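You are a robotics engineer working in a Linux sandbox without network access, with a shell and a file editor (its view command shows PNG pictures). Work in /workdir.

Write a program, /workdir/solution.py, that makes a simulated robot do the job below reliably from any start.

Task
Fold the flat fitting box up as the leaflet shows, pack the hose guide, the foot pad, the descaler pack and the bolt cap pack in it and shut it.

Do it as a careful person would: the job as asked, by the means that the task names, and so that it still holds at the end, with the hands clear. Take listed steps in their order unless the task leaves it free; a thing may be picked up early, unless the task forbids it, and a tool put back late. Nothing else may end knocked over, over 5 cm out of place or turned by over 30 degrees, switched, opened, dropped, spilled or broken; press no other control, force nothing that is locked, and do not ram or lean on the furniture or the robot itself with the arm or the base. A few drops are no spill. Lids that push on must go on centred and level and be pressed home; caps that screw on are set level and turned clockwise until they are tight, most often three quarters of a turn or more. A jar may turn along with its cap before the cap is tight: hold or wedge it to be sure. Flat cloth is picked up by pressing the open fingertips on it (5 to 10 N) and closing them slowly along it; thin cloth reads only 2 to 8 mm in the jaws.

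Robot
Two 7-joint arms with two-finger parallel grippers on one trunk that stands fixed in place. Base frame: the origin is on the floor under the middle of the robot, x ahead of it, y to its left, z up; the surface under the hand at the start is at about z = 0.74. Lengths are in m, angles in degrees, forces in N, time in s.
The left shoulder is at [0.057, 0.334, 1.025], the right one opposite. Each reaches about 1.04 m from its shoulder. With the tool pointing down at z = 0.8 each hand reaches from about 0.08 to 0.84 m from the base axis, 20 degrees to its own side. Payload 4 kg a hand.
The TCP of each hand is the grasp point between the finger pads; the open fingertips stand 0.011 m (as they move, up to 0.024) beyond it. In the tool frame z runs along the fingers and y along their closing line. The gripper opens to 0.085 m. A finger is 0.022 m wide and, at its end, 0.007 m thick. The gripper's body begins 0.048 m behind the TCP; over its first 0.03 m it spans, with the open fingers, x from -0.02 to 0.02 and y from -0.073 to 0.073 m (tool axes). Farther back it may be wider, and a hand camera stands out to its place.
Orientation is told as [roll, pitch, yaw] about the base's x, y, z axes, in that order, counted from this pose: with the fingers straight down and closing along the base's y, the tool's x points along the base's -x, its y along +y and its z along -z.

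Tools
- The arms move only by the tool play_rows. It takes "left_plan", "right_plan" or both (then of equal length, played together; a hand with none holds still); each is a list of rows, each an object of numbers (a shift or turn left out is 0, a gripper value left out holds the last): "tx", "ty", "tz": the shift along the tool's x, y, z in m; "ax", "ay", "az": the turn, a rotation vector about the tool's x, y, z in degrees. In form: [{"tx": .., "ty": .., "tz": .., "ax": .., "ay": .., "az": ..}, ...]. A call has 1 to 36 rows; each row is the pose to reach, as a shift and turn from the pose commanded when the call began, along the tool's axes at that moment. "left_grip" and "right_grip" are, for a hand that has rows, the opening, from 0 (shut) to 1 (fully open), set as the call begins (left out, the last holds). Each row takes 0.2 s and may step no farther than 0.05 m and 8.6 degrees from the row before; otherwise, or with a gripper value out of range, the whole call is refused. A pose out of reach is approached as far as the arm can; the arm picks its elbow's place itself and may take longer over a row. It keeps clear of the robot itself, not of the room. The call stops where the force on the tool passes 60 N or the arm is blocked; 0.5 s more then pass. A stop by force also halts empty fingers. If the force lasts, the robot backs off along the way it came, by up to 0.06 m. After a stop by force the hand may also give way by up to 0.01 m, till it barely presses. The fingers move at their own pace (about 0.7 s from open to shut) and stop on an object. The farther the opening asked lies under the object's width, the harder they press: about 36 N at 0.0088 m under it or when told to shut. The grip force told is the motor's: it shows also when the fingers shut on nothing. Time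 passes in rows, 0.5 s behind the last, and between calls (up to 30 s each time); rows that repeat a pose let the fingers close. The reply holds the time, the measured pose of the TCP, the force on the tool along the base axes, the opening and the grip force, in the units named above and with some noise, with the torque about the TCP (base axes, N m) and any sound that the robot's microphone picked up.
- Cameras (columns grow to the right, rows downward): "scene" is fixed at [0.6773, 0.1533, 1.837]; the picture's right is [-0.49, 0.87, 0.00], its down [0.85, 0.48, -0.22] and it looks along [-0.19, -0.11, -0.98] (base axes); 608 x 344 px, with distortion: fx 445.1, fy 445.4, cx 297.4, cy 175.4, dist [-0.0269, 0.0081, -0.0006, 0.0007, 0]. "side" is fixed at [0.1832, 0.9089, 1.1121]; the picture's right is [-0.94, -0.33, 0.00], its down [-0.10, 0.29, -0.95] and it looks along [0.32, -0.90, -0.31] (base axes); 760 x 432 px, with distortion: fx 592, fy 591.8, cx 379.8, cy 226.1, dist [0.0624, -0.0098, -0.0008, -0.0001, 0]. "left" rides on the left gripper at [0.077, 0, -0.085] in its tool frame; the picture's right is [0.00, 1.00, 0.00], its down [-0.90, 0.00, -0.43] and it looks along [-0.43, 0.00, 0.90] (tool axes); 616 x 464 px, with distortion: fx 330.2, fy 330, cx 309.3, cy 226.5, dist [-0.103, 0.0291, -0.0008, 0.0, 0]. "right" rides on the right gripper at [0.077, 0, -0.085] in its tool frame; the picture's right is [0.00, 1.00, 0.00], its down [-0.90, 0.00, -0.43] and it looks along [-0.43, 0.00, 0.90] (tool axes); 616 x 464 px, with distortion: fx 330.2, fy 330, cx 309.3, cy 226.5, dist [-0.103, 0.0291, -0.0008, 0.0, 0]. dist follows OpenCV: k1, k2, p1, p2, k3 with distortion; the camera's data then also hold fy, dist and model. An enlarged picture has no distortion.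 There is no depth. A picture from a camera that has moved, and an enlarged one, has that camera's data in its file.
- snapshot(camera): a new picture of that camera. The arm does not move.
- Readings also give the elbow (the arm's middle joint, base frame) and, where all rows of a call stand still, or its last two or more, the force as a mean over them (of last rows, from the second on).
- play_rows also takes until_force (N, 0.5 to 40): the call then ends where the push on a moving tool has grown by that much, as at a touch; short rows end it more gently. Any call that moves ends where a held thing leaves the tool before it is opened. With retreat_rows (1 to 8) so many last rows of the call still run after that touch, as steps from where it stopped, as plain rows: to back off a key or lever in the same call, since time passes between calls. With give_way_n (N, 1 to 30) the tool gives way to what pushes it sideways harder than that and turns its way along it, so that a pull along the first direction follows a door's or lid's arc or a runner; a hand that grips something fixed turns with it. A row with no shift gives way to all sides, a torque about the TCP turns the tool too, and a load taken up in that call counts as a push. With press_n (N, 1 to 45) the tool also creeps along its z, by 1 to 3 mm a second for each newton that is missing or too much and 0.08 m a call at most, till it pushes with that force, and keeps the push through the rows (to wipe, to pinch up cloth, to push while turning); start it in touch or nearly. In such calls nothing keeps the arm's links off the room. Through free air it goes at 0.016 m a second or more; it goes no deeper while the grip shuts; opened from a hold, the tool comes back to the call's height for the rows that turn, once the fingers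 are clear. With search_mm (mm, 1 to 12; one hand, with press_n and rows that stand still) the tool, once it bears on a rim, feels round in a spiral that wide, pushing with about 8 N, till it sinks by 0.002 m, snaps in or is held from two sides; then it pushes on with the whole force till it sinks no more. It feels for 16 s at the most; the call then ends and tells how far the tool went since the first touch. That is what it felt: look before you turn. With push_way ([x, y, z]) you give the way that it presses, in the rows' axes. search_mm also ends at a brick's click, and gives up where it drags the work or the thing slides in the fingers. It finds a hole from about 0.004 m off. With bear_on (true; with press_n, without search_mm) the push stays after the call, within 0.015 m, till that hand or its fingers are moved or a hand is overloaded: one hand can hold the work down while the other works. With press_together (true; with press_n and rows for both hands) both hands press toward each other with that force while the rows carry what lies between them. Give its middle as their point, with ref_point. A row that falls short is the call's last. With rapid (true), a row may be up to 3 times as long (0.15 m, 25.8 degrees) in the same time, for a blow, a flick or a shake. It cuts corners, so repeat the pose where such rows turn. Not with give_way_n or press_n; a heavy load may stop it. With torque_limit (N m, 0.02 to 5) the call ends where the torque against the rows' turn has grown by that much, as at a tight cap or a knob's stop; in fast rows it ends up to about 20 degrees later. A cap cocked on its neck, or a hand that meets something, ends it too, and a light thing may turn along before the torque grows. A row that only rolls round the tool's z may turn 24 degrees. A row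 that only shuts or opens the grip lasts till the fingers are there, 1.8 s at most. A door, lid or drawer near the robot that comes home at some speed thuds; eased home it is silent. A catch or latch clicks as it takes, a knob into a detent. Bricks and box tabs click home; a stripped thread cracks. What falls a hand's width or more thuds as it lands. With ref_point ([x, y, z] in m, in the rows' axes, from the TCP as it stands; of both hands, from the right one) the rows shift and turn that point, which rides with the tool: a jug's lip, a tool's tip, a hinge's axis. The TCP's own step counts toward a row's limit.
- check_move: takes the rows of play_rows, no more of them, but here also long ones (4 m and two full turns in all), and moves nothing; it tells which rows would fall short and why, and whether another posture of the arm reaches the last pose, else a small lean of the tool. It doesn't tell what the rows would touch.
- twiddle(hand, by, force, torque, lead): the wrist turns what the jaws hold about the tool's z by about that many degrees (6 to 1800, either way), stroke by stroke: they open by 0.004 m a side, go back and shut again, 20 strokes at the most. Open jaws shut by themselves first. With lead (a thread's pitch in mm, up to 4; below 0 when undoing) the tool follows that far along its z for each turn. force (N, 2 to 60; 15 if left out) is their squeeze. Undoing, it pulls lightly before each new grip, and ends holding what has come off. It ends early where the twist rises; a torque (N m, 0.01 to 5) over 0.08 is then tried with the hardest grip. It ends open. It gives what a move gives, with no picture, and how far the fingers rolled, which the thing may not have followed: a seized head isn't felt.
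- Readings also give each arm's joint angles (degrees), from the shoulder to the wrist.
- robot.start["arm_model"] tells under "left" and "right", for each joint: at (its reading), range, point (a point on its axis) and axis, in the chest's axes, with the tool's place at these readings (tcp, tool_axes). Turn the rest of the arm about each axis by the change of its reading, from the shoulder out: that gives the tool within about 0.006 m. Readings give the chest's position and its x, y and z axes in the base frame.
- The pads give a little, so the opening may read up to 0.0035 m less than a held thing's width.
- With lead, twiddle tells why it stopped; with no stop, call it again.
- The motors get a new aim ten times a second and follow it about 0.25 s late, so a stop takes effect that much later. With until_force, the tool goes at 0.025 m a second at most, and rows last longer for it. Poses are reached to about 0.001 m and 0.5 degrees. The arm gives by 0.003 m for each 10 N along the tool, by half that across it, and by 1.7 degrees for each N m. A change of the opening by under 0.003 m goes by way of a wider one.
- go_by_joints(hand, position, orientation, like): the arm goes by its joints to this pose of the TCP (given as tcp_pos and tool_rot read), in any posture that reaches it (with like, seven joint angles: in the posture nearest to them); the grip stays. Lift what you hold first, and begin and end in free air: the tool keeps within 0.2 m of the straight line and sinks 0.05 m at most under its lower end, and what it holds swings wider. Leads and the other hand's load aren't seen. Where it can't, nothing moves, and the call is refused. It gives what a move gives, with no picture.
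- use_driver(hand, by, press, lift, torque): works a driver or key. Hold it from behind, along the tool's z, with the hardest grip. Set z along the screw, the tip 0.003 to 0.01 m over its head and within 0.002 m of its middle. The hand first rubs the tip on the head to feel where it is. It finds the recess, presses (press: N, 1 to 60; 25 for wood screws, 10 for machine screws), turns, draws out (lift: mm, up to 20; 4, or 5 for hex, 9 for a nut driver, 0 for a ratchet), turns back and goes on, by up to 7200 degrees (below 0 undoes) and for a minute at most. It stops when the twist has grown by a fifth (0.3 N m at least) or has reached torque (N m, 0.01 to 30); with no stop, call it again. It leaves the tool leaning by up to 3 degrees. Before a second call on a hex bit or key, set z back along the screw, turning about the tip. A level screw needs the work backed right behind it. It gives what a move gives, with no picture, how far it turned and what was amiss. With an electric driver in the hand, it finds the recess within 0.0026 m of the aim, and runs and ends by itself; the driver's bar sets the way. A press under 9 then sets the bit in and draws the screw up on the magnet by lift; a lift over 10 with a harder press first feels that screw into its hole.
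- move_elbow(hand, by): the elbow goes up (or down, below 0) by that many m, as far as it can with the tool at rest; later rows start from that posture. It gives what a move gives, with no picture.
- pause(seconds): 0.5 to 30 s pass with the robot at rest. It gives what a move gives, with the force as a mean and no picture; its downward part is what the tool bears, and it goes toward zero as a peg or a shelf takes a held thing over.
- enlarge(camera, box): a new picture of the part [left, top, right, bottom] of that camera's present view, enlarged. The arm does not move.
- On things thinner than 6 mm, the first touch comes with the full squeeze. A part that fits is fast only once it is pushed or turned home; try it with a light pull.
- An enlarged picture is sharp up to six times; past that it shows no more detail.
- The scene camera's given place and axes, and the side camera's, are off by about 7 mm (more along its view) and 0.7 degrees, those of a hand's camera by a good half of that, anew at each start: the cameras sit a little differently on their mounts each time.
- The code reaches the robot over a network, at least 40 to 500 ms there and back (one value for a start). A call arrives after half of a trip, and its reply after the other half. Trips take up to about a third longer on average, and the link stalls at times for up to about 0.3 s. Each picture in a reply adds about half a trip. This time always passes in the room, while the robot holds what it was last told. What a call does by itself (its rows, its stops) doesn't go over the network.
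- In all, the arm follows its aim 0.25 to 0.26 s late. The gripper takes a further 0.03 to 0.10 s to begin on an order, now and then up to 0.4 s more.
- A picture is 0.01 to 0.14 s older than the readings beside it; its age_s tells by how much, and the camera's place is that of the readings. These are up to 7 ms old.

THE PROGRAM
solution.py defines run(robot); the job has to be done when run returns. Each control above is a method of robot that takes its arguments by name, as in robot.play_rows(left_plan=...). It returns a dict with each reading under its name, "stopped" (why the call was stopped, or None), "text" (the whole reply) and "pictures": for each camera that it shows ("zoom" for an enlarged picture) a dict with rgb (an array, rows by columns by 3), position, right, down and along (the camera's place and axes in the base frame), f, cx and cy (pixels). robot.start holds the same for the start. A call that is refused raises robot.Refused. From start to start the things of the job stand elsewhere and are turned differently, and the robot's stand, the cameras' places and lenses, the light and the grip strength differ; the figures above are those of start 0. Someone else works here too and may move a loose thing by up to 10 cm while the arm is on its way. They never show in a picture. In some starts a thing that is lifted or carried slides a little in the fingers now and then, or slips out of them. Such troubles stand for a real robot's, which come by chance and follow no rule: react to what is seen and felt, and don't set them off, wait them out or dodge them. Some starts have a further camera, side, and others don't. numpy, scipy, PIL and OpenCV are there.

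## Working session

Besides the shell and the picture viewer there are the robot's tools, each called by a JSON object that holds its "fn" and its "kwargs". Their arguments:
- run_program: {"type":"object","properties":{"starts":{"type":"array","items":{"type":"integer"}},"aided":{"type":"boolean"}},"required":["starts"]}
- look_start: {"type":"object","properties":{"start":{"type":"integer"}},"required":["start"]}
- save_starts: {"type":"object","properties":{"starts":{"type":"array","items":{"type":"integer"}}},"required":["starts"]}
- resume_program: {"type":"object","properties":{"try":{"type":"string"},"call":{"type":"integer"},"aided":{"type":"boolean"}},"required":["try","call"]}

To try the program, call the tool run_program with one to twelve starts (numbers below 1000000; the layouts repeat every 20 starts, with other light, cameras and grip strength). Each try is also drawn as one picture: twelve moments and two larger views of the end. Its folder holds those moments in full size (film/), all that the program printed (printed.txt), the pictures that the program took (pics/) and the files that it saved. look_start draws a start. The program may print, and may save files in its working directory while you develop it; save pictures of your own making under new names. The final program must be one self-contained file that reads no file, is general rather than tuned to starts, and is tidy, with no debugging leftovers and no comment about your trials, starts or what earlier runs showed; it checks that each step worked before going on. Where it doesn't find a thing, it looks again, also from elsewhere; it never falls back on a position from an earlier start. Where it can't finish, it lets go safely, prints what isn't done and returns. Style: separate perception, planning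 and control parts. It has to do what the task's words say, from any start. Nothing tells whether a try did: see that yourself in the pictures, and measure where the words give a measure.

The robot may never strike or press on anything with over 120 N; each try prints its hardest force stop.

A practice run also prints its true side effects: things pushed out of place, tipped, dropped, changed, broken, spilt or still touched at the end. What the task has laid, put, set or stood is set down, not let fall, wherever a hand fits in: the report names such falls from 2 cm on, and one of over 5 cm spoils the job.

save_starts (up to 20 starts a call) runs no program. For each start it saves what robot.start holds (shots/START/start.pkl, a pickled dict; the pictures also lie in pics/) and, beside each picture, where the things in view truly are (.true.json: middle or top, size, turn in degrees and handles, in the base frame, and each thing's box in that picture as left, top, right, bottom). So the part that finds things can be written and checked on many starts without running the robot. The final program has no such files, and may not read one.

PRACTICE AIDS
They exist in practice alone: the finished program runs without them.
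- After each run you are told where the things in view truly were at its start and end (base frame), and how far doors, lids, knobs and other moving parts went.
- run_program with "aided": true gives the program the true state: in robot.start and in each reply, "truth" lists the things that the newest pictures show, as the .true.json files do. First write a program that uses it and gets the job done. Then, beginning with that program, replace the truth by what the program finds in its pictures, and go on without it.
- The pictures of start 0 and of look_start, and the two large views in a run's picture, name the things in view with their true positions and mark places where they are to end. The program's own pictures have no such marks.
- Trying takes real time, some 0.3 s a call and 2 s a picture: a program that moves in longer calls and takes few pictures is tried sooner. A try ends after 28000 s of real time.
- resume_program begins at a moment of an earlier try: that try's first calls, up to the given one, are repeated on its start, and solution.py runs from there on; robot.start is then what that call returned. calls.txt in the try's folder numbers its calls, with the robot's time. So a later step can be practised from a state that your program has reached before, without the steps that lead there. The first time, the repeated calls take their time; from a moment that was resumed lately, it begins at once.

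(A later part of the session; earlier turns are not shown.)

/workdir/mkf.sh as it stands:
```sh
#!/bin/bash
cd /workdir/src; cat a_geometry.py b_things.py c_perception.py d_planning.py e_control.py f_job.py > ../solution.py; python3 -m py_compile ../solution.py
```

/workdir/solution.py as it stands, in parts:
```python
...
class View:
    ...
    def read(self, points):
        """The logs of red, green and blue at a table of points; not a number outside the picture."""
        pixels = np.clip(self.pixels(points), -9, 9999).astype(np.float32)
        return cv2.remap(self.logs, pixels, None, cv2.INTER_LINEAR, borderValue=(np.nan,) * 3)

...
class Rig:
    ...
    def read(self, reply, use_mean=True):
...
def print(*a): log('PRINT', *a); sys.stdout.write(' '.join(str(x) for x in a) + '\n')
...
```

```bash
cd /workdir; cat src/c_perception.py
```

```text
# ======================================================================== perception

SCENE = 'scene'
TYPICAL_TINT = 0.37     # log of red over blue on the card; the board is bluer by TINT_SPAN
TINT_SPAN = 0.5


def limbs_of(tool, opening, elbow, shoulder):
    """Balls, as rows of a middle and a radius, that cover one arm."""
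    end, half = tip(opening)[2], opening / 2
    hand = [(0, 0, -65, 38), (0, 0, -105, 45), (0, 0, -140, 48), (77, 0, -85, 34), (55, 0, -165, 52)]
    for side in (1, -1):
        hand += [(0, side * y, z, radius) for y, z, radius in (
            (half + 4, end - 7, 15), (half + 5, end - 22, 16), (half + 7, end - 37, 18), (half + 18, end - 52, 22),
            (half / 2 + 38, -48, 25), (48, -72, 26))]
    hand = np.array(hand, float)
    joints = [carry(tool, -Z * 170), carry(tool, -Z * WRIST_TO_TCP), elbow, shoulder]
    arm = np.vstack([np.linspace(a, b, 11) for a, b in zip(joints, joints[1:])])
    return np.vstack([np.c_[carry(tool, hand[:, :3]), hand[:, 3]], np.c_[arm, np.full(len(arm), 60.0)]])


class Camera:
    """What has been learnt about a camera: the error of its mount (a shift and a turn), and its colour cast."""

    def __init__(self, shift_doubt, turn_doubt):
        self.doubt = np.r_[shift_doubt * vec(1, 1, 1.8), turn_doubt * vec(1, 1, 1)]
        self.error, self.tint = np.zeros(6), TYPICAL_TINT


class View:
    """A picture without distortion, with the limbs that may hide things in it."""

    def __init__(self, camera, picture, place, limbs):
        self.camera, self.limbs = camera, limbs
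        self.given = frame(np.c_[picture['right'], picture['down'], picture['along']], place)
        self.focus, self.middle = vec(picture['f'], picture.get('fy', picture['f'])), vec(picture['cx'], picture['cy'])
        lens = np.vstack([np.c_[np.diag(self.focus), self.middle], Z])
        rgb = cv2.undistort(picture['rgb'], lens, np.array(picture.get('dist', np.zeros(5)), float))
        self.logs = np.log(cv2.GaussianBlur(rgb.astype(np.float32), (0, 0), 0.7) + 6)

    @property
    def pose(self):
        return self.given @ frame(turn(self.camera.error[3:]), self.camera.error[:3])

    def pixels(self, points):
        local = carry(np.linalg.inv(self.pose), points)
        return local[..., :2] / np.maximum(local[..., 2:], 1e-3) * self.focus + self.middle

    def read(self, points):
        """The logs of red, green and blue at a table of points; not a number outside the picture."""
        pixels = np.clip(self.pixels(points), -9, 9999).astype(np.float32)
        return cv2.remap(self.logs, pixels, None, cv2.INTER_LINEAR, borderValue=(np.nan,) * 3)

    def cardness(self, logs):
        """From 0 for the board's colour to 1 for the card's."""
        return np.clip(1 + (logs[..., 0] - logs[..., 2] - self.camera.tint) / TINT_SPAN, 0, 1)

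    def clear(self, points):
        """Which of these points no arm hides."""
        eye = self.pose[:3, 3]
        balls = self.limbs[length(self.limbs[:, :3] - eye, axis=1) > self.limbs[:, 3] + 3]
        distance = length(points - eye, axis=1, keepdims=True)
        along = (points - eye) / distance @ (balls[:, :3] - eye).T
        miss = np.sum((balls[:, :3] - eye) ** 2, axis=1) - along ** 2
        return ~np.any((miss < balls[:, 3] ** 2) & (along > 0) & (along < distance + balls[:, 3]), axis=1)


# ------------------------------------------------------------------------ the box

Edges = namedtuple('Edges', 'index place along out free')


class BoxModel:
    """The edges of all panels, and which of them bound the box as a camera sees it."""
    CORNER = vec(-150, -340)

    def __init__(self):
        rims = [rim_of(panel.outline, 7) for panel in PANELS.values()]
        point, out = (np.vstack(column) for column in zip(*rims))
        self.panel = np.tile(np.concatenate([np.full(len(rim[0]), k) for k, rim in enumerate(rims)]), 2)
        self.point, self.out = np.vstack([point, point + Z * CARD]), np.vstack([out, out])
        self.face = np.repeat([-Z, Z], len(point), axis=0)
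        self.masks = np.zeros((len(PANELS), 540, 300), np.uint8)
        for mask, panel in zip(self.masks, PANELS.values()):
            cv2.fillPoly(mask, [np.round(panel.outline - self.CORNER).astype(np.int32)], 1)

    def places(self, frames, index):
        frames = frames[self.panel[index]]
        return np.einsum('nij,nj->ni', frames[:, :3, :3], self.point[index]) + frames[:, :3, 3]

    def first_hit(self, frames, eye, points):
        """For the rays through some points: the panel met first, or -1, and how far behind the point."""
        rays = points - eye
        first, share = np.full(len(points), -1), np.full(len(points), np.inf)
        for k, (panel_frame, mask) in enumerate(zip(frames, self.masks)):
            origin, ways = (eye - panel_frame[:3, 3]) @ panel_frame[:3, :3], rays @ panel_frame[:3, :3]
            for face in (0, CARD):
                at = (face - origin[2]) / np.where(np.abs(ways[:, 2]) < 1e-6, 1e-6, ways[:, 2])
                cell = np.clip(origin[:2] + at[:, None] * ways[:, :2] - self.CORNER + 0.5, 0, (299, 539)).astype(int)
                nearer = (mask[cell[:, 1], cell[:, 0]] > 0) & (at > 0) & (at < share)
                first[nearer], share[nearer] = k, at[nearer]
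        return first, (share - 1) * length(rays, axis=1)

    def in_sight(self, box, view, points):
        """Which of these points neither the box nor an arm hides."""
        return view.clear(points) & (self.first_hit(box.frames(), view.pose[:3, 3], points)[1] > 0)

    def edges(self, box, view):
        """The contours that show in a view; `free` ones have the board behind them, the others card."""
        frames, eye = box.frames(), view.pose[:3, 3]
        place = self.places(frames, slice(None))
        out, face = (np.einsum('nij,nj->ni', frames[self.panel, :3, :3], way) for way in (self.out, self.face))
        index = np.flatnonzero((np.sum(out * (eye - place), axis=1) * np.sum(face * (eye - place), axis=1) < 0)
                               & np.isfinite(view.read(place[None])[0, :, 0]))
        place, out, face = place[index], out[index], face[index]
        along = np.cross(face, out)
        across = np.cross(along, place - eye)
        across *= np.sign(np.sum(across * (out + face), axis=1, keepdims=True)) / length(across, axis=1, keepdims=True)
        behind, depth = self.first_hit(frames, eye, np.vstack([place + 1.5 * across, place + 5 * across]))
        (behind, farther), depth = behind.reshape(2, -1), depth[:len(index)]
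        free = (behind < 0) & (farther < 0)
        on_card = (behind >= 0) & (farther >= 0) & (depth > 7)
        keep = (free | on_card) & view.clear(place) & view.clear(place + 4 * across)
        return Edges(index[keep], place[keep], along[keep], across[keep], free[keep])


def edge_search(view, edges, reach):
    """How far outside each expected edge the picture shows one, and how clearly."""
    if not len(edges.index):
        return np.zeros(0), np.zeros(0)
    offsets = np.arange(-reach, reach + 0.01, 0.5)
    half = np.maximum(1.0, 1.4 * length(edges.place - view.pose[:3, 3], axis=1) / view.focus[0])[:, None]
    inner, outer = (view.read(edges.place[:, None] + (offsets + side * half)[..., None] * edges.out[:, None])
                    for side in (-1, 1))
    card_in, card_out = view.cardness(inner), view.cardness(outer)
    shade = np.tanh(np.abs(inner - outer)[..., 1] / 0.4) * np.minimum(card_in, card_out)
    clarity = np.nan_to_num(np.where(edges.free[:, None], np.tanh(1.5 * (card_in - card_out)), shade))
    best = np.argmax(clarity * (1 - 0.3 * (offsets / reach) ** 2), axis=1)
    return offsets[best], clarity[np.arange(len(best)), best]


class BoxFinder:
    """Fits the box's place and folds to the edges in some views."""
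    FAINT = 0.35

    def __init__(self):
        self.model = BoxModel()

    def evidence(self, box, views):
        """Positive where the pictures show the edges that this box would have, negative where they don't."""
        total = 0.0
        for view in views:
            edges = self.model.edges(box, view)
            clarity = edge_search(view, edges, 2.0)[1]
            total += np.sum(np.where(edges.free, clarity - self.FAINT, 0.5 * (clarity - self.FAINT)))
        return total

    def agreement(self, box, views):
        """The share of the box's outline against the board that the pictures bear out."""
        found = []
        for view in views:
            edges = self.model.edges(box, view)
            found += list(edge_search(view, edges, 2.5)[1][edges.free] > self.FAINT)
        return np.sum(found) / max(len(found), 40)

    def search_place(self, box, views, reach, spacing, turns):
        """The best of a grid of places round the given one, by the colours on both sides of the outline."""
        steps = np.arange(-reach, reach + 1, spacing)
        shifts = np.array([(x, y, 0) for x in steps for y in steps], float)
        scores = np.zeros((len(turns), len(shifts)))
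        for view in views:
            edges = self.model.edges(box, view)
            place, out = edges.place[edges.free][::2], edges.out[edges.free][::2]
            for score, angle in zip(scores, turns if len(place) else ()):
                spin = turn_about(box.centre, Z * angle)
                inner, outer = (view.cardness(view.read(carry(spin, place + side * spacing * out) + shifts[:, None]))
                                for side in (-0.8, 0.8))
                score += np.nansum(inner - outer, axis=1)
        angle, shift = np.unravel_index(np.argmax(scores), scores.shape)
        return Box(box.centre + shifts[shift], box.yaw + turns[angle], box.folds)

    def search_fold(self, box, views, name, level=None):
        """The best angle for a panel, with a slight liking for the one expected. Panel `level` keeps its slope."""
        def with_angle(angle):
            return box.folded({name: angle, **({level: box.folds[level] + box.folds[name] - angle} if level else {})})

        def score(angle):
            return self.evidence(with_angle(angle), views) - np.log1p(((angle - box.folds[name]) / 8) ** 2)

        step = {'back': 1.0, 'lid': 1.25, 'front': 2.0}.get(name, 3.5)
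        return with_angle(max(np.arange(-70 if 'ear' in name else 0, 118, step), key=score))

    def follow(self, box, views, loose):
        """The box near where it is expected, with its loose panels searched for in turn."""
        box = self.refine(box, views, reaches=(8, 4))
        for name in loose:
            box = self.search_fold(box, views, name)
        if 'front' in loose and 'inner' in loose:
            box = self.search_fold(self.search_fold(box, views, 'front', level='inner'), views, 'inner')
        return self.refine(box, views, loose, reaches=(6, 3, 2))

    def refine(self, box, views, loose=(), cameras=(), height_doubt=0.01, reaches=(8, 5, 3, 2)):
        """Least squares on the edges found. With cameras, also fits the errors of their mounts.

        Panels that aren't loose may give a little in the fit, but keep their angles.
        """
        names = list(PANELS)[1:]
        expected = np.r_[box.centre, box.yaw, [box.folds[name] for name in names], np.zeros(6 * len(cameras))]
        doubt = np.concatenate([(15, 15, height_doubt, 4), [10 if name in loose else 1.5 for name in names],
                                *(camera.doubt for camera in cameras)])
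        state = np.r_[expected[:4 + len(names)], np.ravel([camera.error for camera in cameras])]

        def adopt(values):
            for camera, error in zip(cameras, values[4 + len(names):].reshape(-1, 6)):
                camera.error = error
            return Box(values[:3], values[3], {**box.folds, **dict(zip(names, values[4:]))})

        for reach in reaches:
            sightings = [self._sightings(adopt(state), view, reach) for view in views]
            trust = np.concatenate([sighting[2] for sighting in sightings])

            def misses(values):
                frames = adopt(values).frames()
                return np.concatenate([np.sum(carry(np.linalg.inv(view.pose), self.model.places(frames, index))
                                              * normal, axis=1) for view, (index, normal, _) in zip(views, sightings)])

            miss = misses(state)
            slope = np.array([misses(state + 0.01 * unit) - miss for unit in np.eye(len(state))]).T / 0.01
            change = np.zeros(len(state))
            for scale in reach * vec(1, 0.6, 0.4, 0.4):
                weight = trust / (1 + ((miss + slope @ change) / scale) ** 2) ** 2
                change = np.linalg.solve(slope.T * weight @ slope + np.diag(doubt ** -2),
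                                         (expected - state) / doubt ** 2 - slope.T @ (weight * miss))
            state = state + change
        fitted = adopt(state)
        return Box(fitted.centre, fitted.yaw, {**box.folds, **{name: fitted.folds[name] for name in loose}})

    def _sightings(self, box, view, reach):
        """The edges found, each with the plane through it and the camera, and its weight."""
        edges = self.model.edges(box, view)
        offset, clarity = edge_search(view, edges, reach)
        pose = view.pose
        rays = edges.place + offset[:, None] * edges.out - pose[:3, 3]
        normal = np.cross(edges.along, rays) @ pose[:3, :3]
        blur = 1.5 + 1.5 * length(rays, axis=1) / view.focus[0]
        trust = (clarity > self.FAINT) * clarity * np.where(edges.free, 1, 0.25) / blur ** 2
        return edges.index, normal / length(normal, axis=1, keepdims=True), trust


# ------------------------------------------------------------------------ the parts

def colour_likeness(logs, cardness, cell):
    """For each colour of a part: how much each place of a picture has it, from -1 to 1."""
    red, green, blue = np.moveaxis(logs, -1, 0)
    light = logs.max(axis=-1)
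    light_around = cv2.medianBlur((40 * light).astype(np.uint8), 2 * int(45 / cell) + 1) / 40
    greenness = np.clip((green - np.maximum(red, blue) - 0.1) / 0.25, 0, 1)
    blueness = np.clip((blue - red - 0.4) / 0.4, 0, 1)
    darkness = np.clip((light_around - light - 0.3) / 0.35, 0, 1)
    glare = np.clip((green - np.log(190)) / 0.15, 0, 1)
    return {'green': np.maximum(2 * greenness - 1, glare - 1), 'blue': np.maximum(2 * blueness - 1, glare - 1),
            'black': 2 * darkness - 1,
            'grey': -np.maximum.reduce([greenness, blueness, darkness / 4, glare, 2 * cardness - 1])}


class TopView:
    """What some views show of a level plane: the directions of its edges, and its colours."""

    def __init__(self, views, middle, reach, cell, box, model):
        self.cell, self.radius = cell, int(36 / cell) + 6
        xs, ys = (np.arange(-half, half + 0.1, cell) for half in np.broadcast_to(reach, 2))
        self.points = middle + np.stack([*np.meshgrid(xs, ys), np.zeros((len(ys), len(xs)))], axis=-1)
        self.edges = np.zeros(self.points.shape)
        self.colours = {part.colour: np.zeros(self.points.shape[:2]) for part in PARTS.values()}
        for view in views:
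            logs, sparse = view.read(self.points), self.points[::4, ::4]
            clear = model.in_sight(box, view, sparse.reshape(-1, 3)).reshape(sparse.shape[:2]).astype(np.uint8)
            shown = np.isfinite(logs[..., 0]) & (cv2.resize(clear, (len(xs), len(ys))) > 0)
            shown = cv2.erode(shown.astype(np.uint8), np.ones((5, 5)))
            if shown.any():
                self._add(view, np.nan_to_num(logs), shown)

    def _add(self, view, logs, shown):
        smooth = cv2.GaussianBlur(logs, (0, 0), 0.8)
        dx, dy = (cv2.Sobel(smooth, -1, *order, scale=1 / 8) for order in ((1, 0), (0, 1)))
        edge = np.stack([np.mean(dx * dx - dy * dy, axis=-1), np.mean(2 * dx * dy, axis=-1)], axis=-1)
        edge /= np.mean(dx * dx + dy * dy, axis=-1, keepdims=True) + 0.025 ** 2
        self.edges += np.dstack([shown[..., None] * edge, shown])
        for colour, likeness in colour_likeness(logs, view.cardness(logs), self.cell).items():
            self.colours[colour] += shown * likeness

    def find(self, part, yaw_step, least, ruled_out=()):
        """Where the part's top fits best, or None if it nowhere scores as much as `least`."""
        places = self.points[self.radius:-self.radius, self.radius:-self.radius] - Z * PART_HEIGHT
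        penalty = np.zeros(places.shape[:2])
        if part is PARTS['hose guide']:     # the foot pad's rim would pass for the guide's bow
            pad = self._scores(PARTS['foot pad'], 0)
            penalty += 0.15 * cv2.dilate(np.maximum(pad, 0), np.ones((int(40 / self.cell),) * 2))
        for place in ruled_out:
            penalty[length(places - place, axis=-1) < 30] = np.inf
        best = None
        for yaw in np.arange(0, part.period, yaw_step):
            _, score, _, (column, row) = cv2.minMaxLoc(self._scores(part, yaw) - penalty)
            if score > least:
                least, best = score, Spot(places[row, column], yaw)
        return best

    def patch(self, part, box, others):
        """The thickest place of a patch that may be the part in any posture, or None.

        A grey or black part stands out only against the card, and only away from the `others`.
        """
        if part.colour in ('green', 'blue'):
            patch = self.colours[part.colour] > 0
        else:
            patch = (self.colours['grey'] > -0.3 * self.edges[..., 2]) & box.surrounds(self.points)
            for point in (point for rim in others for point in rim):
                patch &= length((self.points - point)[..., :2], axis=-1) > 10
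        patch = cv2.morphologyEx(patch.astype(np.uint8), cv2.MORPH_CLOSE, np.ones((5, 5)))
        thickness = cv2.GaussianBlur(cv2.distanceTransform(patch, cv2.DIST_L2, 5), (0, 0), 3) * self.cell
        _, most, _, (column, row) = cv2.minMaxLoc(thickness)
        return self.points[row, column] if most > 3 else None

    def _scores(self, part, yaw):
        """Rewards edges along the outline, and the colour within it but not round it. Seeing neither costs."""
        outline = part.outline @ turn(Z * yaw)[:2, :2].T / self.cell + self.radius
        points, out = rim_of(outline, 0.5)
        pattern = np.zeros((2 * self.radius + 1, 2 * self.radius + 1, 4), np.float32)
        angle = 2 * bearing(out[:, 1], out[:, 0])
        columns, rows = np.round(points[:, :2]).astype(int).T
        np.add.at(pattern, (rows, columns), np.c_[cos(angle), sin(angle), -0.3 + 0 * angle, 0 * angle] / len(angle))
        inside = cv2.fillPoly(np.zeros(pattern.shape[:2], np.uint8), [np.round(outline).astype(np.int32)], 1)
        around = 1 - inside
        pattern[..., 3] = 0.6 * inside / inside.sum() - 0.25 * around / around.sum()
        picture = np.dstack([self.edges, self.colours[part.colour]]).astype(np.float32)
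        return cv2.matchTemplate(picture, pattern, cv2.TM_CCORR)


# ------------------------------------------------------------------------ the cameras together

class Eyes:
    """Takes pictures, and finds the box and the parts in them."""
    SURE, LOST = 0.8, 0.5

    def __init__(self, robot, arms):
        self.robot, self.arms, self.finder = robot, arms, BoxFinder()
        self.cameras = {LEFT: Camera(3, 0.4), RIGHT: Camera(3, 0.4), SCENE: Camera(6, 0.7)}
        pictures = robot.start['pictures']
        self.mount = {hand: carry(np.linalg.inv(arms.tool[hand]), 1000 * np.array(pictures[hand]['position']))
                      for hand in HANDS}
        self.first_views = [self._view(name, pictures[name]) for name in (SCENE, *HANDS)]

    def _view(self, name, picture):
        arms = self.arms
        place = 1000 * np.array(picture['position']) if name == SCENE else carry(arms.tool[name], self.mount[name])
        limbs = [limbs_of(arms.tool[hand], arms.opening[hand], arms.elbow[hand], arms.shoulder[hand]) for hand in HANDS]
        return View(self.cameras[name], picture, place, np.vstack(limbs))

    def snapshots(self, *names):
        return [self._view(name, self.robot.snapshot(camera=name)['pictures'][name]) for name in names]

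    def close_up(self, points):
        """The scene camera's view, enlarged round some points."""
        whole = self.first_views[0]
        pixels, size = whole.pixels(points), vec(*whole.logs.shape[1::-1])
        corners = np.r_[np.clip(pixels.min(axis=0) - 15, 0, size - 60), np.clip(pixels.max(axis=0) + 15, 60, size)]
        picture = self.robot.enlarge(camera=SCENE, box=[int(value) for value in corners])['pictures']['zoom']
        return [self._view(SCENE, picture)]

    def views_of(self, box):
        return self.snapshots(*HANDS) + self.close_up(box.rim())

    def find_blank(self, views):
        """The flat blank, anywhere in front of the robot, or None."""
        box = self.finder.search_place(Box((520, 50, 745), 0), views, 280, 14, np.arange(-40, 41, 5))
        box = self.finder.refine(box, views, cameras=self.cameras.values(), height_doubt=10, reaches=(16, 12, 8, 5, 3))
        return box if self.finder.agreement(box, views) > self.LOST else None

    def calibrate(self, box, views, height_doubt):
        """Fits the cameras' mounts and colour casts on the flat blank, which all views must show in one place."""
        box = self.finder.refine(box, views, cameras=self.cameras.values(), height_doubt=height_doubt,
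                                 reaches=(14, 10, 6, 4, 3, 2, 2))
        if min(self.finder.agreement(box, views[k:k + 3]) for k in range(0, len(views), 3)) < self.SURE:
            raise Trouble('the pictures of the blank disagree')
        card = box.world([(u, v, CARD) for u in range(-70, 71, 20) for v in range(-270, 181, 20)])
        for camera in self.cameras.values():
            logs = np.vstack([view.read(card[None])[0][view.clear(card)] for view in views if view.camera is camera])
            if np.isfinite(logs).any():
                camera.tint = np.nanmedian(logs[:, 0] - logs[:, 2])
        return box

    def track(self, box, views, loose):
        """The box as the views show it; where they don't bear it out, it is searched for farther afield."""
        finder = self.finder
        found = finder.follow(box, views, loose)
        if finder.agreement(found, views) < self.SURE:
            views = views + self.snapshots(SCENE)
            moved = finder.search_place(found, views, 140, 10, np.arange(-40, 41, 5))
            moved = finder.follow(finder.refine(moved, views, reaches=(14, 10)), views, loose)
            found = max(found, moved, key=lambda option: finder.evidence(option, views))
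        if finder.agreement(found, views) < self.LOST:
            raise Trouble('the box does not look as it should')
        return found

    def find_parts(self, names, views, box, ruled_out=()):
        """Roughly where these parts lie anywhere round the box; None for those not seen."""
        top = TopView(views, box.world((20, -60, PART_HEIGHT)), (320, 620), 1.5, box, self.finder.model)
        return {name: top.find(PARTS[name], 8, 0.3, ruled_out) for name in names}

    def find_part(self, name, hand, near, box, reach):
        """Where a part lies, level with the place `near`, as seen from a hand that hovers there, or None."""
        views = self.snapshots(hand) + self.close_up(near + reach * np.array([X, Y, -X, -Y]))
        top = TopView(views, near + Z * PART_HEIGHT, reach + 42, 1.0, box, self.finder.model)
        return top.find(PARTS[name], 4, 0.2)

    def find_stray(self, name, hand, near, box, others):
        """The place under a part that doesn't lie flat, as seen from a hand that hovers near it, or None."""
        top = TopView(self.snapshots(hand), near + Z * 25, 120, 1.0, box, self.finder.model)
        place = top.patch(PARTS[name], box, others)
        return None if place is None else box.under(place)
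```

```bash
cd /workdir; ls hack.py resume.txt 2>&1 | head -2; ./mkf.sh; wc -l solution.py; awk 'length > 120' solution.py | wc -l; grep -nE "open\(|pickle|truth|log\(|TODO|start [0-9]|trial|earlier run" solution.py | grep -v "np.log" | head; python3 - <<'EOF'
import ast,re
s=open('/workdir/solution.py').read(); t=ast.parse(s)
names=set()
for n in ast.walk(t):
    if isinstance(n,(ast.FunctionDef,ast.ClassDef)): names.add(n.name)
    if isinstance(n,ast.Name) and isinstance(n.ctx,ast.Store): names.add(n.id)
    if isinstance(n,ast.Attribute) and isinstance(n.ctx,ast.Store): names.add(n.attr)
print([n for n in names if len(re.findall(r'\b'+n+r'\b',s))<2])
EOF
cp solution.py dev/solution_073.py; md5sum solution.py
```

```text
ls: cannot access 'hack.py': No such file or directory
ls: cannot access 'resume.txt': No such file or directory
1710 solution.py
0
['run']
fcde39b43ba4e97389c83d9190d84e83  solution.py
```

{"fn": "run_program", "kwargs": {"starts": [180,181,182,183,184,185,186,187,188,189]}}

```text
start 180: the program ran to its end; ended at 731 s after 418 calls; force stops 0; side effects: none; picture: runs/073_start180/film.png
truly, at the start (base frame, m): flat fitting box middle [0.544, 0.112, 0.75], turned -177.0 degrees; hose guide middle [0.635, 0.36, 0.757], turned -113.0 degrees; flat fitting box inside top [0.544, 0.11, 0.752], turned -177.0 degrees; foot pad middle [0.516, 0.437, 0.757], turned 99.0 degrees; descaler pack middle [0.615, -0.373, 0.757], turned -59.0 degrees; bolt cap pack middle [0.46, -0.355, 0.757], turned 102.0 degrees; flat fitting box lid middle [0.555, -0.099, 0.75], turned to 0.0 degrees (shut 90.0, open 0.0); flat fitting box front wall middle [0.538, 0.22, 0.75], turned to -0.0 degrees (shut 90.0, open 0.0); flat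 fitting box wall top middle [0.537, 0.25, 0.75], turned to -0.0 degrees (shut 90.0, open 0.0); flat fitting box inner wall middle [0.535, 0.279, 0.75], turned to -0.0 degrees (shut 90.0, open 0.0); flat fitting box lid flap middle [0.56, -0.197, 0.75], turned to 0.0 degrees (shut 90.0, open 0.0); flat fitting box right front ear middle [0.423, 0.213, 0.75], turned to -0.0 degrees (shut 90.0, open 0.0); flat fitting box right lid wing middle [0.45, -0.108, 0.75], turned to 0.0 degrees (shut 90.0, open 0.0); flat fitting box back wall middle [0.549, 0.004, 0.75], turned to -0.0 degrees (shut 90.0, open 0.0); flat fitting box left lid wing middle [0.66, -0.097, 0.75], turned to 0.0 degrees (shut 90.0, open 0.0); flat fitting box right side middle [0.428, 0.106, 0.75], turned to -0.0 degrees (shut 90.0, open 0.0)
truly, at the end (base frame, m): flat fitting box middle [0.547, 0.117, 0.75], turned -176.0 degrees; hose guide middle [0.571, 0.148, 0.76], turned -176.0 degrees; flat fitting box inside top [0.547, 0.115, 0.752], turned -176.0 degrees; foot pad middle [0.58, 0.088, 0.76], turned 84.0 degrees; descaler pack middle [0.512, 0.081, 0.76], turned -85.0 degrees; bolt cap pack middle [0.504, 0.146, 0.76], turned 95.0 degrees; flat fitting box wall top middle [0.541, 0.195, 0.803], turned to 92.9 degrees (shut 90.0, open 0.0); flat fitting box back wall middle [0.553, 0.034, 0.777], turned to 87.6 degrees (shut 90.0, open 0.0); flat fitting box front wall middle [0.54, 0.198, 0.777], turned to 89.5 degrees (shut 90.0, open 0.0); flat fitting box lid flap middle [0.541, 0.187, 0.781], turned to 87.1 degrees (shut 90.0, open 0.0); flat fitting box inner wall middle [0.541, 0.191, 0.777], turned to 86.4 degrees (shut 90.0, open 0.0); flat fitting box left back ear middle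 [0.612, 0.043, 0.777], turned to 89.5 degrees (shut 90.0, open 0.0); flat fitting box right back ear middle [0.493, 0.034, 0.777], turned to 89.5 degrees (shut 90.0, open 0.0); flat fitting box left front ear middle [0.6, 0.199, 0.777], turned to 89.6 degrees (shut 90.0, open 0.0); flat fitting box right front ear middle [0.481, 0.191, 0.777], turned to 89.6 degrees (shut 90.0, open 0.0); flat fitting box lid middle [0.547, 0.11, 0.803], turned to 92.6 degrees (shut 90.0, open 0.0)
truly, parts that move: flat fitting box lid turns from 90 (shut) to 0 (open) degrees: 0 at the start, -0.7 to 92.6 on the way, 92.6 at the end; flat fitting box front wall turns from 90 (shut) to 0 (open) degrees: -0 at the start, -0 to 90.6 on the way, 89.5 at the end; flat fitting box wall top turns from 90 (shut) to 0 (open) degrees: -0 at the start, -0 to 94.5 on the way, 92.9 at the end; flat fitting box inner wall turns from 90 (shut) to 0 (open) degrees: -0 at the start, -0 to 131.5 on the way, 86.4 at the end; flat fitting box lid flap turns from 90 (shut) to 0 (open) degrees: 0 at the start, 0 to 103 on the way, 87.1 at the end; flat fitting box right front ear turns from 90 (shut) to 0 (open) degrees: -0 at the start, -74.5 to 150.6 on the way, 89.6 at the end; flat fitting box right lid wing turns from 90 (shut) to 0 (open) degrees: 0 at the start, 0 to 153.1 on the way, 88 at the end; flat fitting box back wall turns from 90 (shut) to 0 (open) degrees: -0 at the start, -0.2 to 90.6 on the way, 87.6 at the end
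The box is folded, packed and shut.

start 181: the program ran to its end; ended at 581 s after 418 calls; force stops 0; side effects: none; picture: runs/073_start181/film.png
truly, at the start (base frame, m): flat fitting box middle [0.55, 0.099, 0.75], turned -180.0 degrees; hose guide middle [0.502, 0.372, 0.757], turned 31.0 degrees; flat fitting box inside top [0.55, 0.098, 0.752], turned -180.0 degrees; foot pad middle [0.685, 0.345, 0.757], turned -55.0 degrees; descaler pack middle [0.648, -0.285, 0.757], turned -137.0 degrees; bolt cap pack middle [0.471, -0.371, 0.757], turned -15.0 degrees; flat fitting box wall top middle [0.549, 0.237, 0.75], turned to -0.0 degrees (shut 90.0, open 0.0); flat fitting box right front ear middle [0.434, 0.207, 0.75], turned to -0.0 degrees (shut 90.0, open 0.0); flat fitting box inner wall middle [0.549, 0.267, 0.75], turned to -0.0 degrees (shut 90.0, open 0.0); flat fitting box front wall middle [0.549, 0.208, 0.75], turned to -0.0 degrees (shut 90.0, open 0.0); flat fitting box right lid wing middle [0.445, -0.115, 0.75], turned to 0.0 degrees (shut 90.0, open 0.0); flat fitting box lid middle [0.55, -0.112, 0.75], turned to 0.0 degrees (shut 90.0, open 0.0); flat fitting box right side middle [0.434, 0.099, 0.75], turned to -0.0 degrees (shut 90.0, open 0.0); flat fitting box lid flap middle [0.55, -0.21, 0.75], turned to 0.0 degrees (shut 90.0, open 0.0); flat fitting box right back ear middle [0.434, -0.008, 0.75], turned to 0.0 degrees (shut 90.0, open 0.0); flat fitting box left front ear middle [0.665, 0.207, 0.75], turned to -0.0 degrees (shut 90.0, open 0.0)
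truly, at the end (base frame, m): flat fitting box middle [0.547, 0.109, 0.75], turned 180.0 degrees; hose guide middle [0.577, 0.14, 0.76], turned -1.0 degrees; flat fitting box inside top [0.547, 0.107, 0.752], turned 180.0 degrees; foot pad middle [0.58, 0.076, 0.76], turned -72.0 degrees; descaler pack middle [0.511, 0.076, 0.76], turned -90.0 degrees; bolt cap pack middle [0.511, 0.144, 0.76], turned -90.0 degrees; flat fitting box wall top middle [0.548, 0.187, 0.804], turned to 79.1 degrees (shut 90.0, open 0.0); flat fitting box back wall middle [0.547, 0.026, 0.777], turned to 87.6 degrees (shut 90.0, open 0.0); flat fitting box front wall middle [0.548, 0.19, 0.777], turned to 89.6 degrees (shut 90.0, open 0.0); flat fitting box inner wall middle [0.548, 0.183, 0.779], turned to 100.0 degrees (shut 90.0, open 0.0); flat fitting box lid flap middle [0.548, 0.179, 0.782], turned to 87.6 degrees (shut 90.0, open 0.0); flat fitting box left back ear middle [0.607, 0.03, 0.777], turned to 89.7 degrees (shut 90.0, open 0.0); flat fitting box right back ear middle [0.487, 0.03, 0.777], turned to 89.7 degrees (shut 90.0, open 0.0); flat fitting box left front ear middle [0.608, 0.187, 0.777], turned to 89.6 degrees (shut 90.0, open 0.0); flat fitting box right front ear middle [0.488, 0.187, 0.777], turned to 89.6 degrees (shut 90.0, open 0.0); flat fitting box lid middle [0.547, 0.101, 0.804], turned to 92.1 degrees (shut 90.0, open 0.0)
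truly, parts that move: flat fitting box wall top turns from 90 (shut) to 0 (open) degrees: -0 at the start, -0 to 79.9 on the way, 79.1 at the end; flat fitting box right front ear turns from 90 (shut) to 0 (open) degrees: -0 at the start, -74.9 to 146.7 on the way, 89.6 at the end; flat fitting box inner wall turns from 90 (shut) to 0 (open) degrees: -0 at the start, -0 to 128.3 on the way, 100 at the end; flat fitting box front wall turns from 90 (shut) to 0 (open) degrees: -0 at the start, -0 to 90.6 on the way, 89.6 at the end; flat fitting box right lid wing turns from 90 (shut) to 0 (open) degrees: 0 at the start, 0 to 155.5 on the way, 89.3 at the end; flat fitting box lid turns from 90 (shut) to 0 (open) degrees: 0 at the start, -0.3 to 92.1 on the way, 92.1 at the end; flat fitting box right side turns from 90 (shut) to 0 (open) degrees: -0 at the start, -0 to 159.9 on the way, 89.3 at the end; flat fitting box lid flap turns from 90 (shut) to 0 (open) degrees: 0 at the start, 0 to 108.6 on the way, 87.6 at the end
The box is folded, packed and shut.

start 182: the program ran to its end; ended at 743 s after 420 calls; force stops 0; side effects: none; picture: runs/073_start182/film.png
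truly, at the start (base frame, m): flat fitting box middle [0.592, 0.107, 0.75], turned 176.0 degrees; hose guide middle [0.739, 0.303, 0.757], turned 72.0 degrees; flat fitting box inside top [0.592, 0.105, 0.752], turned 176.0 degrees; foot pad middle [0.462, 0.362, 0.757], turned -34.0 degrees; descaler pack middle [0.683, -0.327, 0.757], turned 63.0 degrees; bolt cap pack middle [0.438, -0.365, 0.757], turned 135.0 degrees; flat fitting box right front ear middle [0.484, 0.222, 0.75], turned to -0.0 degrees (shut 90.0, open 0.0); flat fitting box lid middle [0.578, -0.104, 0.75], turned to 0.0 degrees (shut 90.0, open 0.0); flat fitting box right lid wing middle [0.473, -0.101, 0.75], turned to 0.0 degrees (shut 90.0, open 0.0); flat fitting box wall top middle [0.601, 0.244, 0.75], turned to -0.0 degrees (shut 90.0, open 0.0); flat fitting box inner wall middle [0.603, 0.274, 0.75], turned to -0.0 degrees (shut 90.0, open 0.0); flat fitting box front wall middle [0.599, 0.215, 0.75], turned to -0.0 degrees (shut 90.0, open 0.0); flat fitting box lid flap middle [0.571, -0.202, 0.75], turned to 0.0 degrees (shut 90.0, open 0.0); flat fitting box back wall middle [0.585, -0.001, 0.75], turned to -0.0 degrees (shut 90.0, open 0.0); flat fitting box right side middle [0.477, 0.114, 0.75], turned to -0.0 degrees (shut 90.0, open 0.0); flat fitting box right back ear middle [0.47, 0.007, 0.75], turned to 0.0 degrees (shut 90.0, open 0.0)
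truly, at the end (base frame, m): flat fitting box middle [0.595, 0.108, 0.75], turned 176.0 degrees; hose guide middle [0.627, 0.134, 0.76], turned -2.0 degrees; flat fitting box inside top [0.595, 0.106, 0.752], turned 176.0 degrees; foot pad middle [0.625, 0.076, 0.76], turned -50.0 degrees; descaler pack middle [0.556, 0.078, 0.76], turned 86.0 degrees; bolt cap pack middle [0.558, 0.141, 0.76], turned 86.0 degrees; flat fitting box wall top middle [0.6, 0.186, 0.804], turned to 90.3 degrees (shut 90.0, open 0.0); flat fitting box back wall middle [0.59, 0.026, 0.777], turned to 87.6 degrees (shut 90.0, open 0.0); flat fitting box front wall middle [0.6, 0.19, 0.777], turned to 89.5 degrees (shut 90.0, open 0.0); flat fitting box lid flap middle [0.599, 0.179, 0.782], turned to 86.7 degrees (shut 90.0, open 0.0); flat fitting box inner wall middle [0.6, 0.183, 0.777], turned to 89.7 degrees (shut 90.0, open 0.0); flat fitting box left front ear middle [0.66, 0.183, 0.777], turned to 89.6 degrees (shut 90.0, open 0.0); flat fitting box right back ear middle [0.53, 0.034, 0.777], turned to 89.4 degrees (shut 90.0, open 0.0); flat fitting box left back ear middle [0.65, 0.026, 0.777], turned to 89.4 degrees (shut 90.0, open 0.0); flat fitting box right front ear middle [0.54, 0.19, 0.777], turned to 89.6 degrees (shut 90.0, open 0.0); flat fitting box lid middle [0.594, 0.101, 0.804], turned to 92.3 degrees (shut 90.0, open 0.0)
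truly, parts that move: flat fitting box right front ear turns from 90 (shut) to 0 (open) degrees: -0 at the start, -74.9 to 148.8 on the way, 89.6 at the end; flat fitting box lid turns from 90 (shut) to 0 (open) degrees: 0 at the start, -0.8 to 92.3 on the way, 92.3 at the end; flat fitting box right lid wing turns from 90 (shut) to 0 (open) degrees: 0 at the start, 0 to 152.6 on the way, 88.4 at the end; flat fitting box wall top turns from 90 (shut) to 0 (open) degrees: -0 at the start, -0 to 91 on the way, 90.3 at the end; flat fitting box inner wall turns from 90 (shut) to 0 (open) degrees: -0 at the start, -0 to 127.7 on the way, 89.7 at the end; flat fitting box front wall turns from 90 (shut) to 0 (open) degrees: -0 at the start, -0.2 to 90.6 on the way, 89.5 at the end; flat fitting box lid flap turns from 90 (shut) to 0 (open) degrees: 0 at the start, 0 to 103.5 on the way, 86.7 at the end; flat fitting box back wall turns from 90 (shut) to 0 (open) degrees: -0 at the start, -0.2 to 90.6 on the way, 87.6 at the end
The box is folded, packed and shut.

start 183: the program ran to its end; ended at 584 s after 419 calls; force stops 0; side effects: none; picture: runs/073_start183/film.png
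truly, at the start (base frame, m): flat fitting box middle [0.523, 0.104, 0.75], turned 179.0 degrees; hose guide middle [0.679, 0.402, 0.757], turned 2.0 degrees; flat fitting box inside top [0.523, 0.103, 0.752], turned 179.0 degrees; foot pad middle [0.547, 0.381, 0.757], turned 81.0 degrees; descaler pack middle [0.65, -0.33, 0.757], turned 123.0 degrees; bolt cap pack middle [0.408, -0.338, 0.757], turned -143.0 degrees; flat fitting box wall top middle [0.525, 0.242, 0.75], turned to -0.0 degrees (shut 90.0, open 0.0); flat fitting box front wall middle [0.525, 0.213, 0.75], turned to -0.0 degrees (shut 90.0, open 0.0); flat fitting box inner wall middle [0.526, 0.272, 0.75], turned to -0.0 degrees (shut 90.0, open 0.0); flat fitting box right front ear middle [0.409, 0.213, 0.75], turned to -0.0 degrees (shut 90.0, open 0.0); flat fitting box right lid wing middle [0.415, -0.109, 0.75], turned to 0.0 degrees (shut 90.0, open 0.0); flat fitting box lid middle [0.52, -0.107, 0.75], turned to 0.0 degrees (shut 90.0, open 0.0); flat fitting box lid flap middle [0.519, -0.205, 0.75], turned to 0.0 degrees (shut 90.0, open 0.0); flat fitting box right back ear middle [0.406, -0.002, 0.75], turned to 0.0 degrees (shut 90.0, open 0.0); flat fitting box left front ear middle [0.64, 0.21, 0.75], turned to -0.0 degrees (shut 90.0, open 0.0); flat fitting box right side middle [0.408, 0.106, 0.75], turned to -0.0 degrees (shut 90.0, open 0.0)
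truly, at the end (base frame, m): flat fitting box middle [0.518, 0.107, 0.75], turned -179.0 degrees; hose guide middle [0.548, 0.142, 0.76], turned 3.0 degrees; flat fitting box inside top [0.518, 0.105, 0.752], turned -179.0 degrees; foot pad middle [0.549, 0.077, 0.76], turned 67.0 degrees; descaler pack middle [0.483, 0.075, 0.76], turned 92.0 degrees; bolt cap pack middle [0.48, 0.14, 0.76], turned -89.0 degrees; flat fitting box wall top middle [0.516, 0.186, 0.803], turned to 93.3 degrees (shut 90.0, open 0.0); flat fitting box back wall middle [0.52, 0.024, 0.777], turned to 87.6 degrees (shut 90.0, open 0.0); flat fitting box front wall middle [0.516, 0.189, 0.777], turned to 89.5 degrees (shut 90.0, open 0.0); flat fitting box lid flap middle [0.517, 0.177, 0.781], turned to 87.2 degrees (shut 90.0, open 0.0); flat fitting box inner wall middle [0.516, 0.182, 0.777], turned to 85.9 degrees (shut 90.0, open 0.0); flat fitting box left front ear middle [0.576, 0.187, 0.777], turned to 89.6 degrees (shut 90.0, open 0.0); flat fitting box right back ear middle [0.46, 0.027, 0.777], turned to 89.5 degrees (shut 90.0, open 0.0); flat fitting box left back ear middle [0.58, 0.03, 0.777], turned to 89.5 degrees (shut 90.0, open 0.0); flat fitting box right front ear middle [0.457, 0.184, 0.777], turned to 89.6 degrees (shut 90.0, open 0.0); flat fitting box lid middle [0.518, 0.1, 0.803], turned to 92.5 degrees (shut 90.0, open 0.0)
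truly, parts that move: flat fitting box wall top turns from 90 (shut) to 0 (open) degrees: -0 at the start, -0 to 94.6 on the way, 93.3 at the end; flat fitting box front wall turns from 90 (shut) to 0 (open) degrees: -0 at the start, -0 to 90.6 on the way, 89.5 at the end; flat fitting box inner wall turns from 90 (shut) to 0 (open) degrees: -0 at the start, -0 to 127.9 on the way, 85.9 at the end; flat fitting box right front ear turns from 90 (shut) to 0 (open) degrees: -0 at the start, -74.8 to 146.9 on the way, 89.6 at the end; flat fitting box right lid wing turns from 90 (shut) to 0 (open) degrees: 0 at the start, 0 to 155.2 on the way, 88 at the end; flat fitting box lid turns from 90 (shut) to 0 (open) degrees: 0 at the start, -0.7 to 92.5 on the way, 92.5 at the end; flat fitting box lid flap turns from 90 (shut) to 0 (open) degrees: 0 at the start, 0 to 103.2 on the way, 87.2 at the end; flat fitting box right back ear turns from 90 (shut) to 0 (open) degrees: 0 at the start, -74.7 to 160.7 on the way, 89.5 at the end
The box is folded, packed and shut.

start 184: the program ran to its end; ended at 711 s after 437 calls; force stops 0; side effects: none; picture: runs/073_start184/film.png
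truly, at the start (base frame, m): flat fitting box middle [0.451, 0.005, 0.75], turned 176.0 degrees; hose guide middle [0.605, 0.229, 0.757], turned 98.0 degrees; flat fitting box inside top [0.451, 0.003, 0.752], turned 176.0 degrees; foot pad middle [0.515, 0.376, 0.757], turned -42.0 degrees; descaler pack middle [0.319, -0.464, 0.757], turned -164.0 degrees; bolt cap pack middle [0.4, -0.381, 0.757], turned -40.0 degrees; flat fitting box wall top middle [0.46, 0.143, 0.75], turned to -0.0 degrees (shut 90.0, open 0.0); flat fitting box inner wall middle [0.462, 0.172, 0.75], turned to -0.0 degrees (shut 90.0, open 0.0); flat fitting box left front ear middle [0.573, 0.104, 0.75], turned to -0.0 degrees (shut 90.0, open 0.0); flat fitting box front wall middle [0.458, 0.113, 0.75], turned to -0.0 degrees (shut 90.0, open 0.0); flat fitting box left side middle [0.566, -0.003, 0.75], turned to -0.0 degrees (shut 90.0, open 0.0); flat fitting box right front ear middle [0.343, 0.12, 0.75], turned to -0.0 degrees (shut 90.0, open 0.0); flat fitting box left lid wing middle [0.541, -0.216, 0.75], turned to 0.0 degrees (shut 90.0, open 0.0); flat fitting box lid middle [0.436, -0.206, 0.75], turned to 0.0 degrees (shut 90.0, open 0.0); flat fitting box lid flap middle [0.43, -0.304, 0.75], turned to 0.0 degrees (shut 90.0, open 0.0); leaflet middle [0.706, -0.081, 0.882], turned -94.0 degrees
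truly, at the end (base frame, m): flat fitting box middle [0.454, 0.011, 0.75], turned 178.0 degrees; hose guide middle [0.485, 0.043, 0.76], turned 177.0 degrees; flat fitting box inside top [0.454, 0.01, 0.752], turned 178.0 degrees; foot pad middle [0.484, -0.021, 0.76], turned -57.0 degrees; descaler pack middle [0.414, -0.019, 0.76], turned -92.0 degrees; bolt cap pack middle [0.416, 0.047, 0.76], turned -91.0 degrees; flat fitting box wall top middle [0.456, 0.09, 0.803], turned to 93.6 degrees (shut 90.0, open 0.0); flat fitting box front wall middle [0.456, 0.093, 0.777], turned to 89.5 degrees (shut 90.0, open 0.0); flat fitting box back wall middle [0.451, -0.071, 0.777], turned to 87.6 degrees (shut 90.0, open 0.0); flat fitting box lid flap middle [0.456, 0.082, 0.783], turned to 87.6 degrees (shut 90.0, open 0.0); flat fitting box inner wall middle [0.456, 0.086, 0.777], turned to 85.7 degrees (shut 90.0, open 0.0); flat fitting box left front ear middle [0.516, 0.088, 0.777], turned to 89.6 degrees (shut 90.0, open 0.0); flat fitting box right front ear middle [0.396, 0.092, 0.777], turned to 89.6 degrees (shut 90.0, open 0.0); flat fitting box left back ear middle [0.511, -0.069, 0.777], turned to 89.5 degrees (shut 90.0, open 0.0); flat fitting box right back ear middle [0.391, -0.065, 0.777], turned to 89.5 degrees (shut 90.0, open 0.0); flat fitting box lid middle [0.453, 0.004, 0.804], turned to 92.0 degrees (shut 90.0, open 0.0)
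truly, parts that move: flat fitting box wall top turns from 90 (shut) to 0 (open) degrees: -0 at the start, -0 to 94.7 on the way, 93.6 at the end; flat fitting box inner wall turns from 90 (shut) to 0 (open) degrees: -0 at the start, -0 to 128.4 on the way, 85.7 at the end; flat fitting box left front ear turns from 90 (shut) to 0 (open) degrees: -0 at the start, -78.6 to 148.9 on the way, 89.6 at the end; flat fitting box front wall turns from 90 (shut) to 0 (open) degrees: -0 at the start, -0.2 to 90.5 on the way, 89.5 at the end; flat fitting box left side turns from 90 (shut) to 0 (open) degrees: -0 at the start, -0 to 161.1 on the way, 89.8 at the end; flat fitting box right front ear turns from 90 (shut) to 0 (open) degrees: -0 at the start, -75.2 to 150.5 on the way, 89.6 at the end; flat fitting box left lid wing turns from 90 (shut) to 0 (open) degrees: 0 at the start, 0 to 154.9 on the way, 88.4 at the end; flat fitting box lid turns from 90 (shut) to 0 (open) degrees: 0 at the start, -0.8 to 92 on the way, 92 at the end
Trouble in "pack the hose guide": the fingers missed the hose guide
The box is folded, packed and shut.

start 185: the program ran to its end; ended at 661 s after 440 calls; force stops 0; side effects: none; picture: runs/073_start185/film.png
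truly, at the start (base frame, m): flat fitting box middle [0.511, 0.103, 0.75], turned 174.0 degrees; hose guide middle [0.508, 0.345, 0.757], turned -85.0 degrees; flat fitting box inside top [0.51, 0.101, 0.752], turned 174.0 degrees; foot pad middle [0.415, 0.414, 0.757], turned -35.0 degrees; descaler pack middle [0.502, -0.377, 0.757], turned 120.0 degrees; bolt cap pack middle [0.614, -0.33, 0.757], turned 35.0 degrees; flat fitting box inner wall middle [0.529, 0.269, 0.75], turned to -0.0 degrees (shut 90.0, open 0.0); flat fitting box wall top middle [0.526, 0.24, 0.75], turned to -0.0 degrees (shut 90.0, open 0.0); flat fitting box front wall middle [0.522, 0.21, 0.75], turned to -0.0 degrees (shut 90.0, open 0.0); flat fitting box lid flap middle [0.477, -0.205, 0.75], turned to 0.0 degrees (shut 90.0, open 0.0); flat fitting box lid middle [0.488, -0.107, 0.75], turned to 0.0 degrees (shut 90.0, open 0.0); flat fitting box right front ear middle [0.407, 0.222, 0.75], turned to -0.0 degrees (shut 90.0, open 0.0); flat fitting box left lid wing middle [0.592, -0.122, 0.75], turned to 0.0 degrees (shut 90.0, open 0.0); flat fitting box left front ear middle [0.637, 0.197, 0.75], turned to -0.0 degrees (shut 90.0, open 0.0); flat fitting box right lid wing middle [0.383, -0.099, 0.75], turned to 0.0 degrees (shut 90.0, open 0.0); flat fitting box back wall middle [0.499, -0.005, 0.75], turned to -0.0 degrees (shut 90.0, open 0.0)
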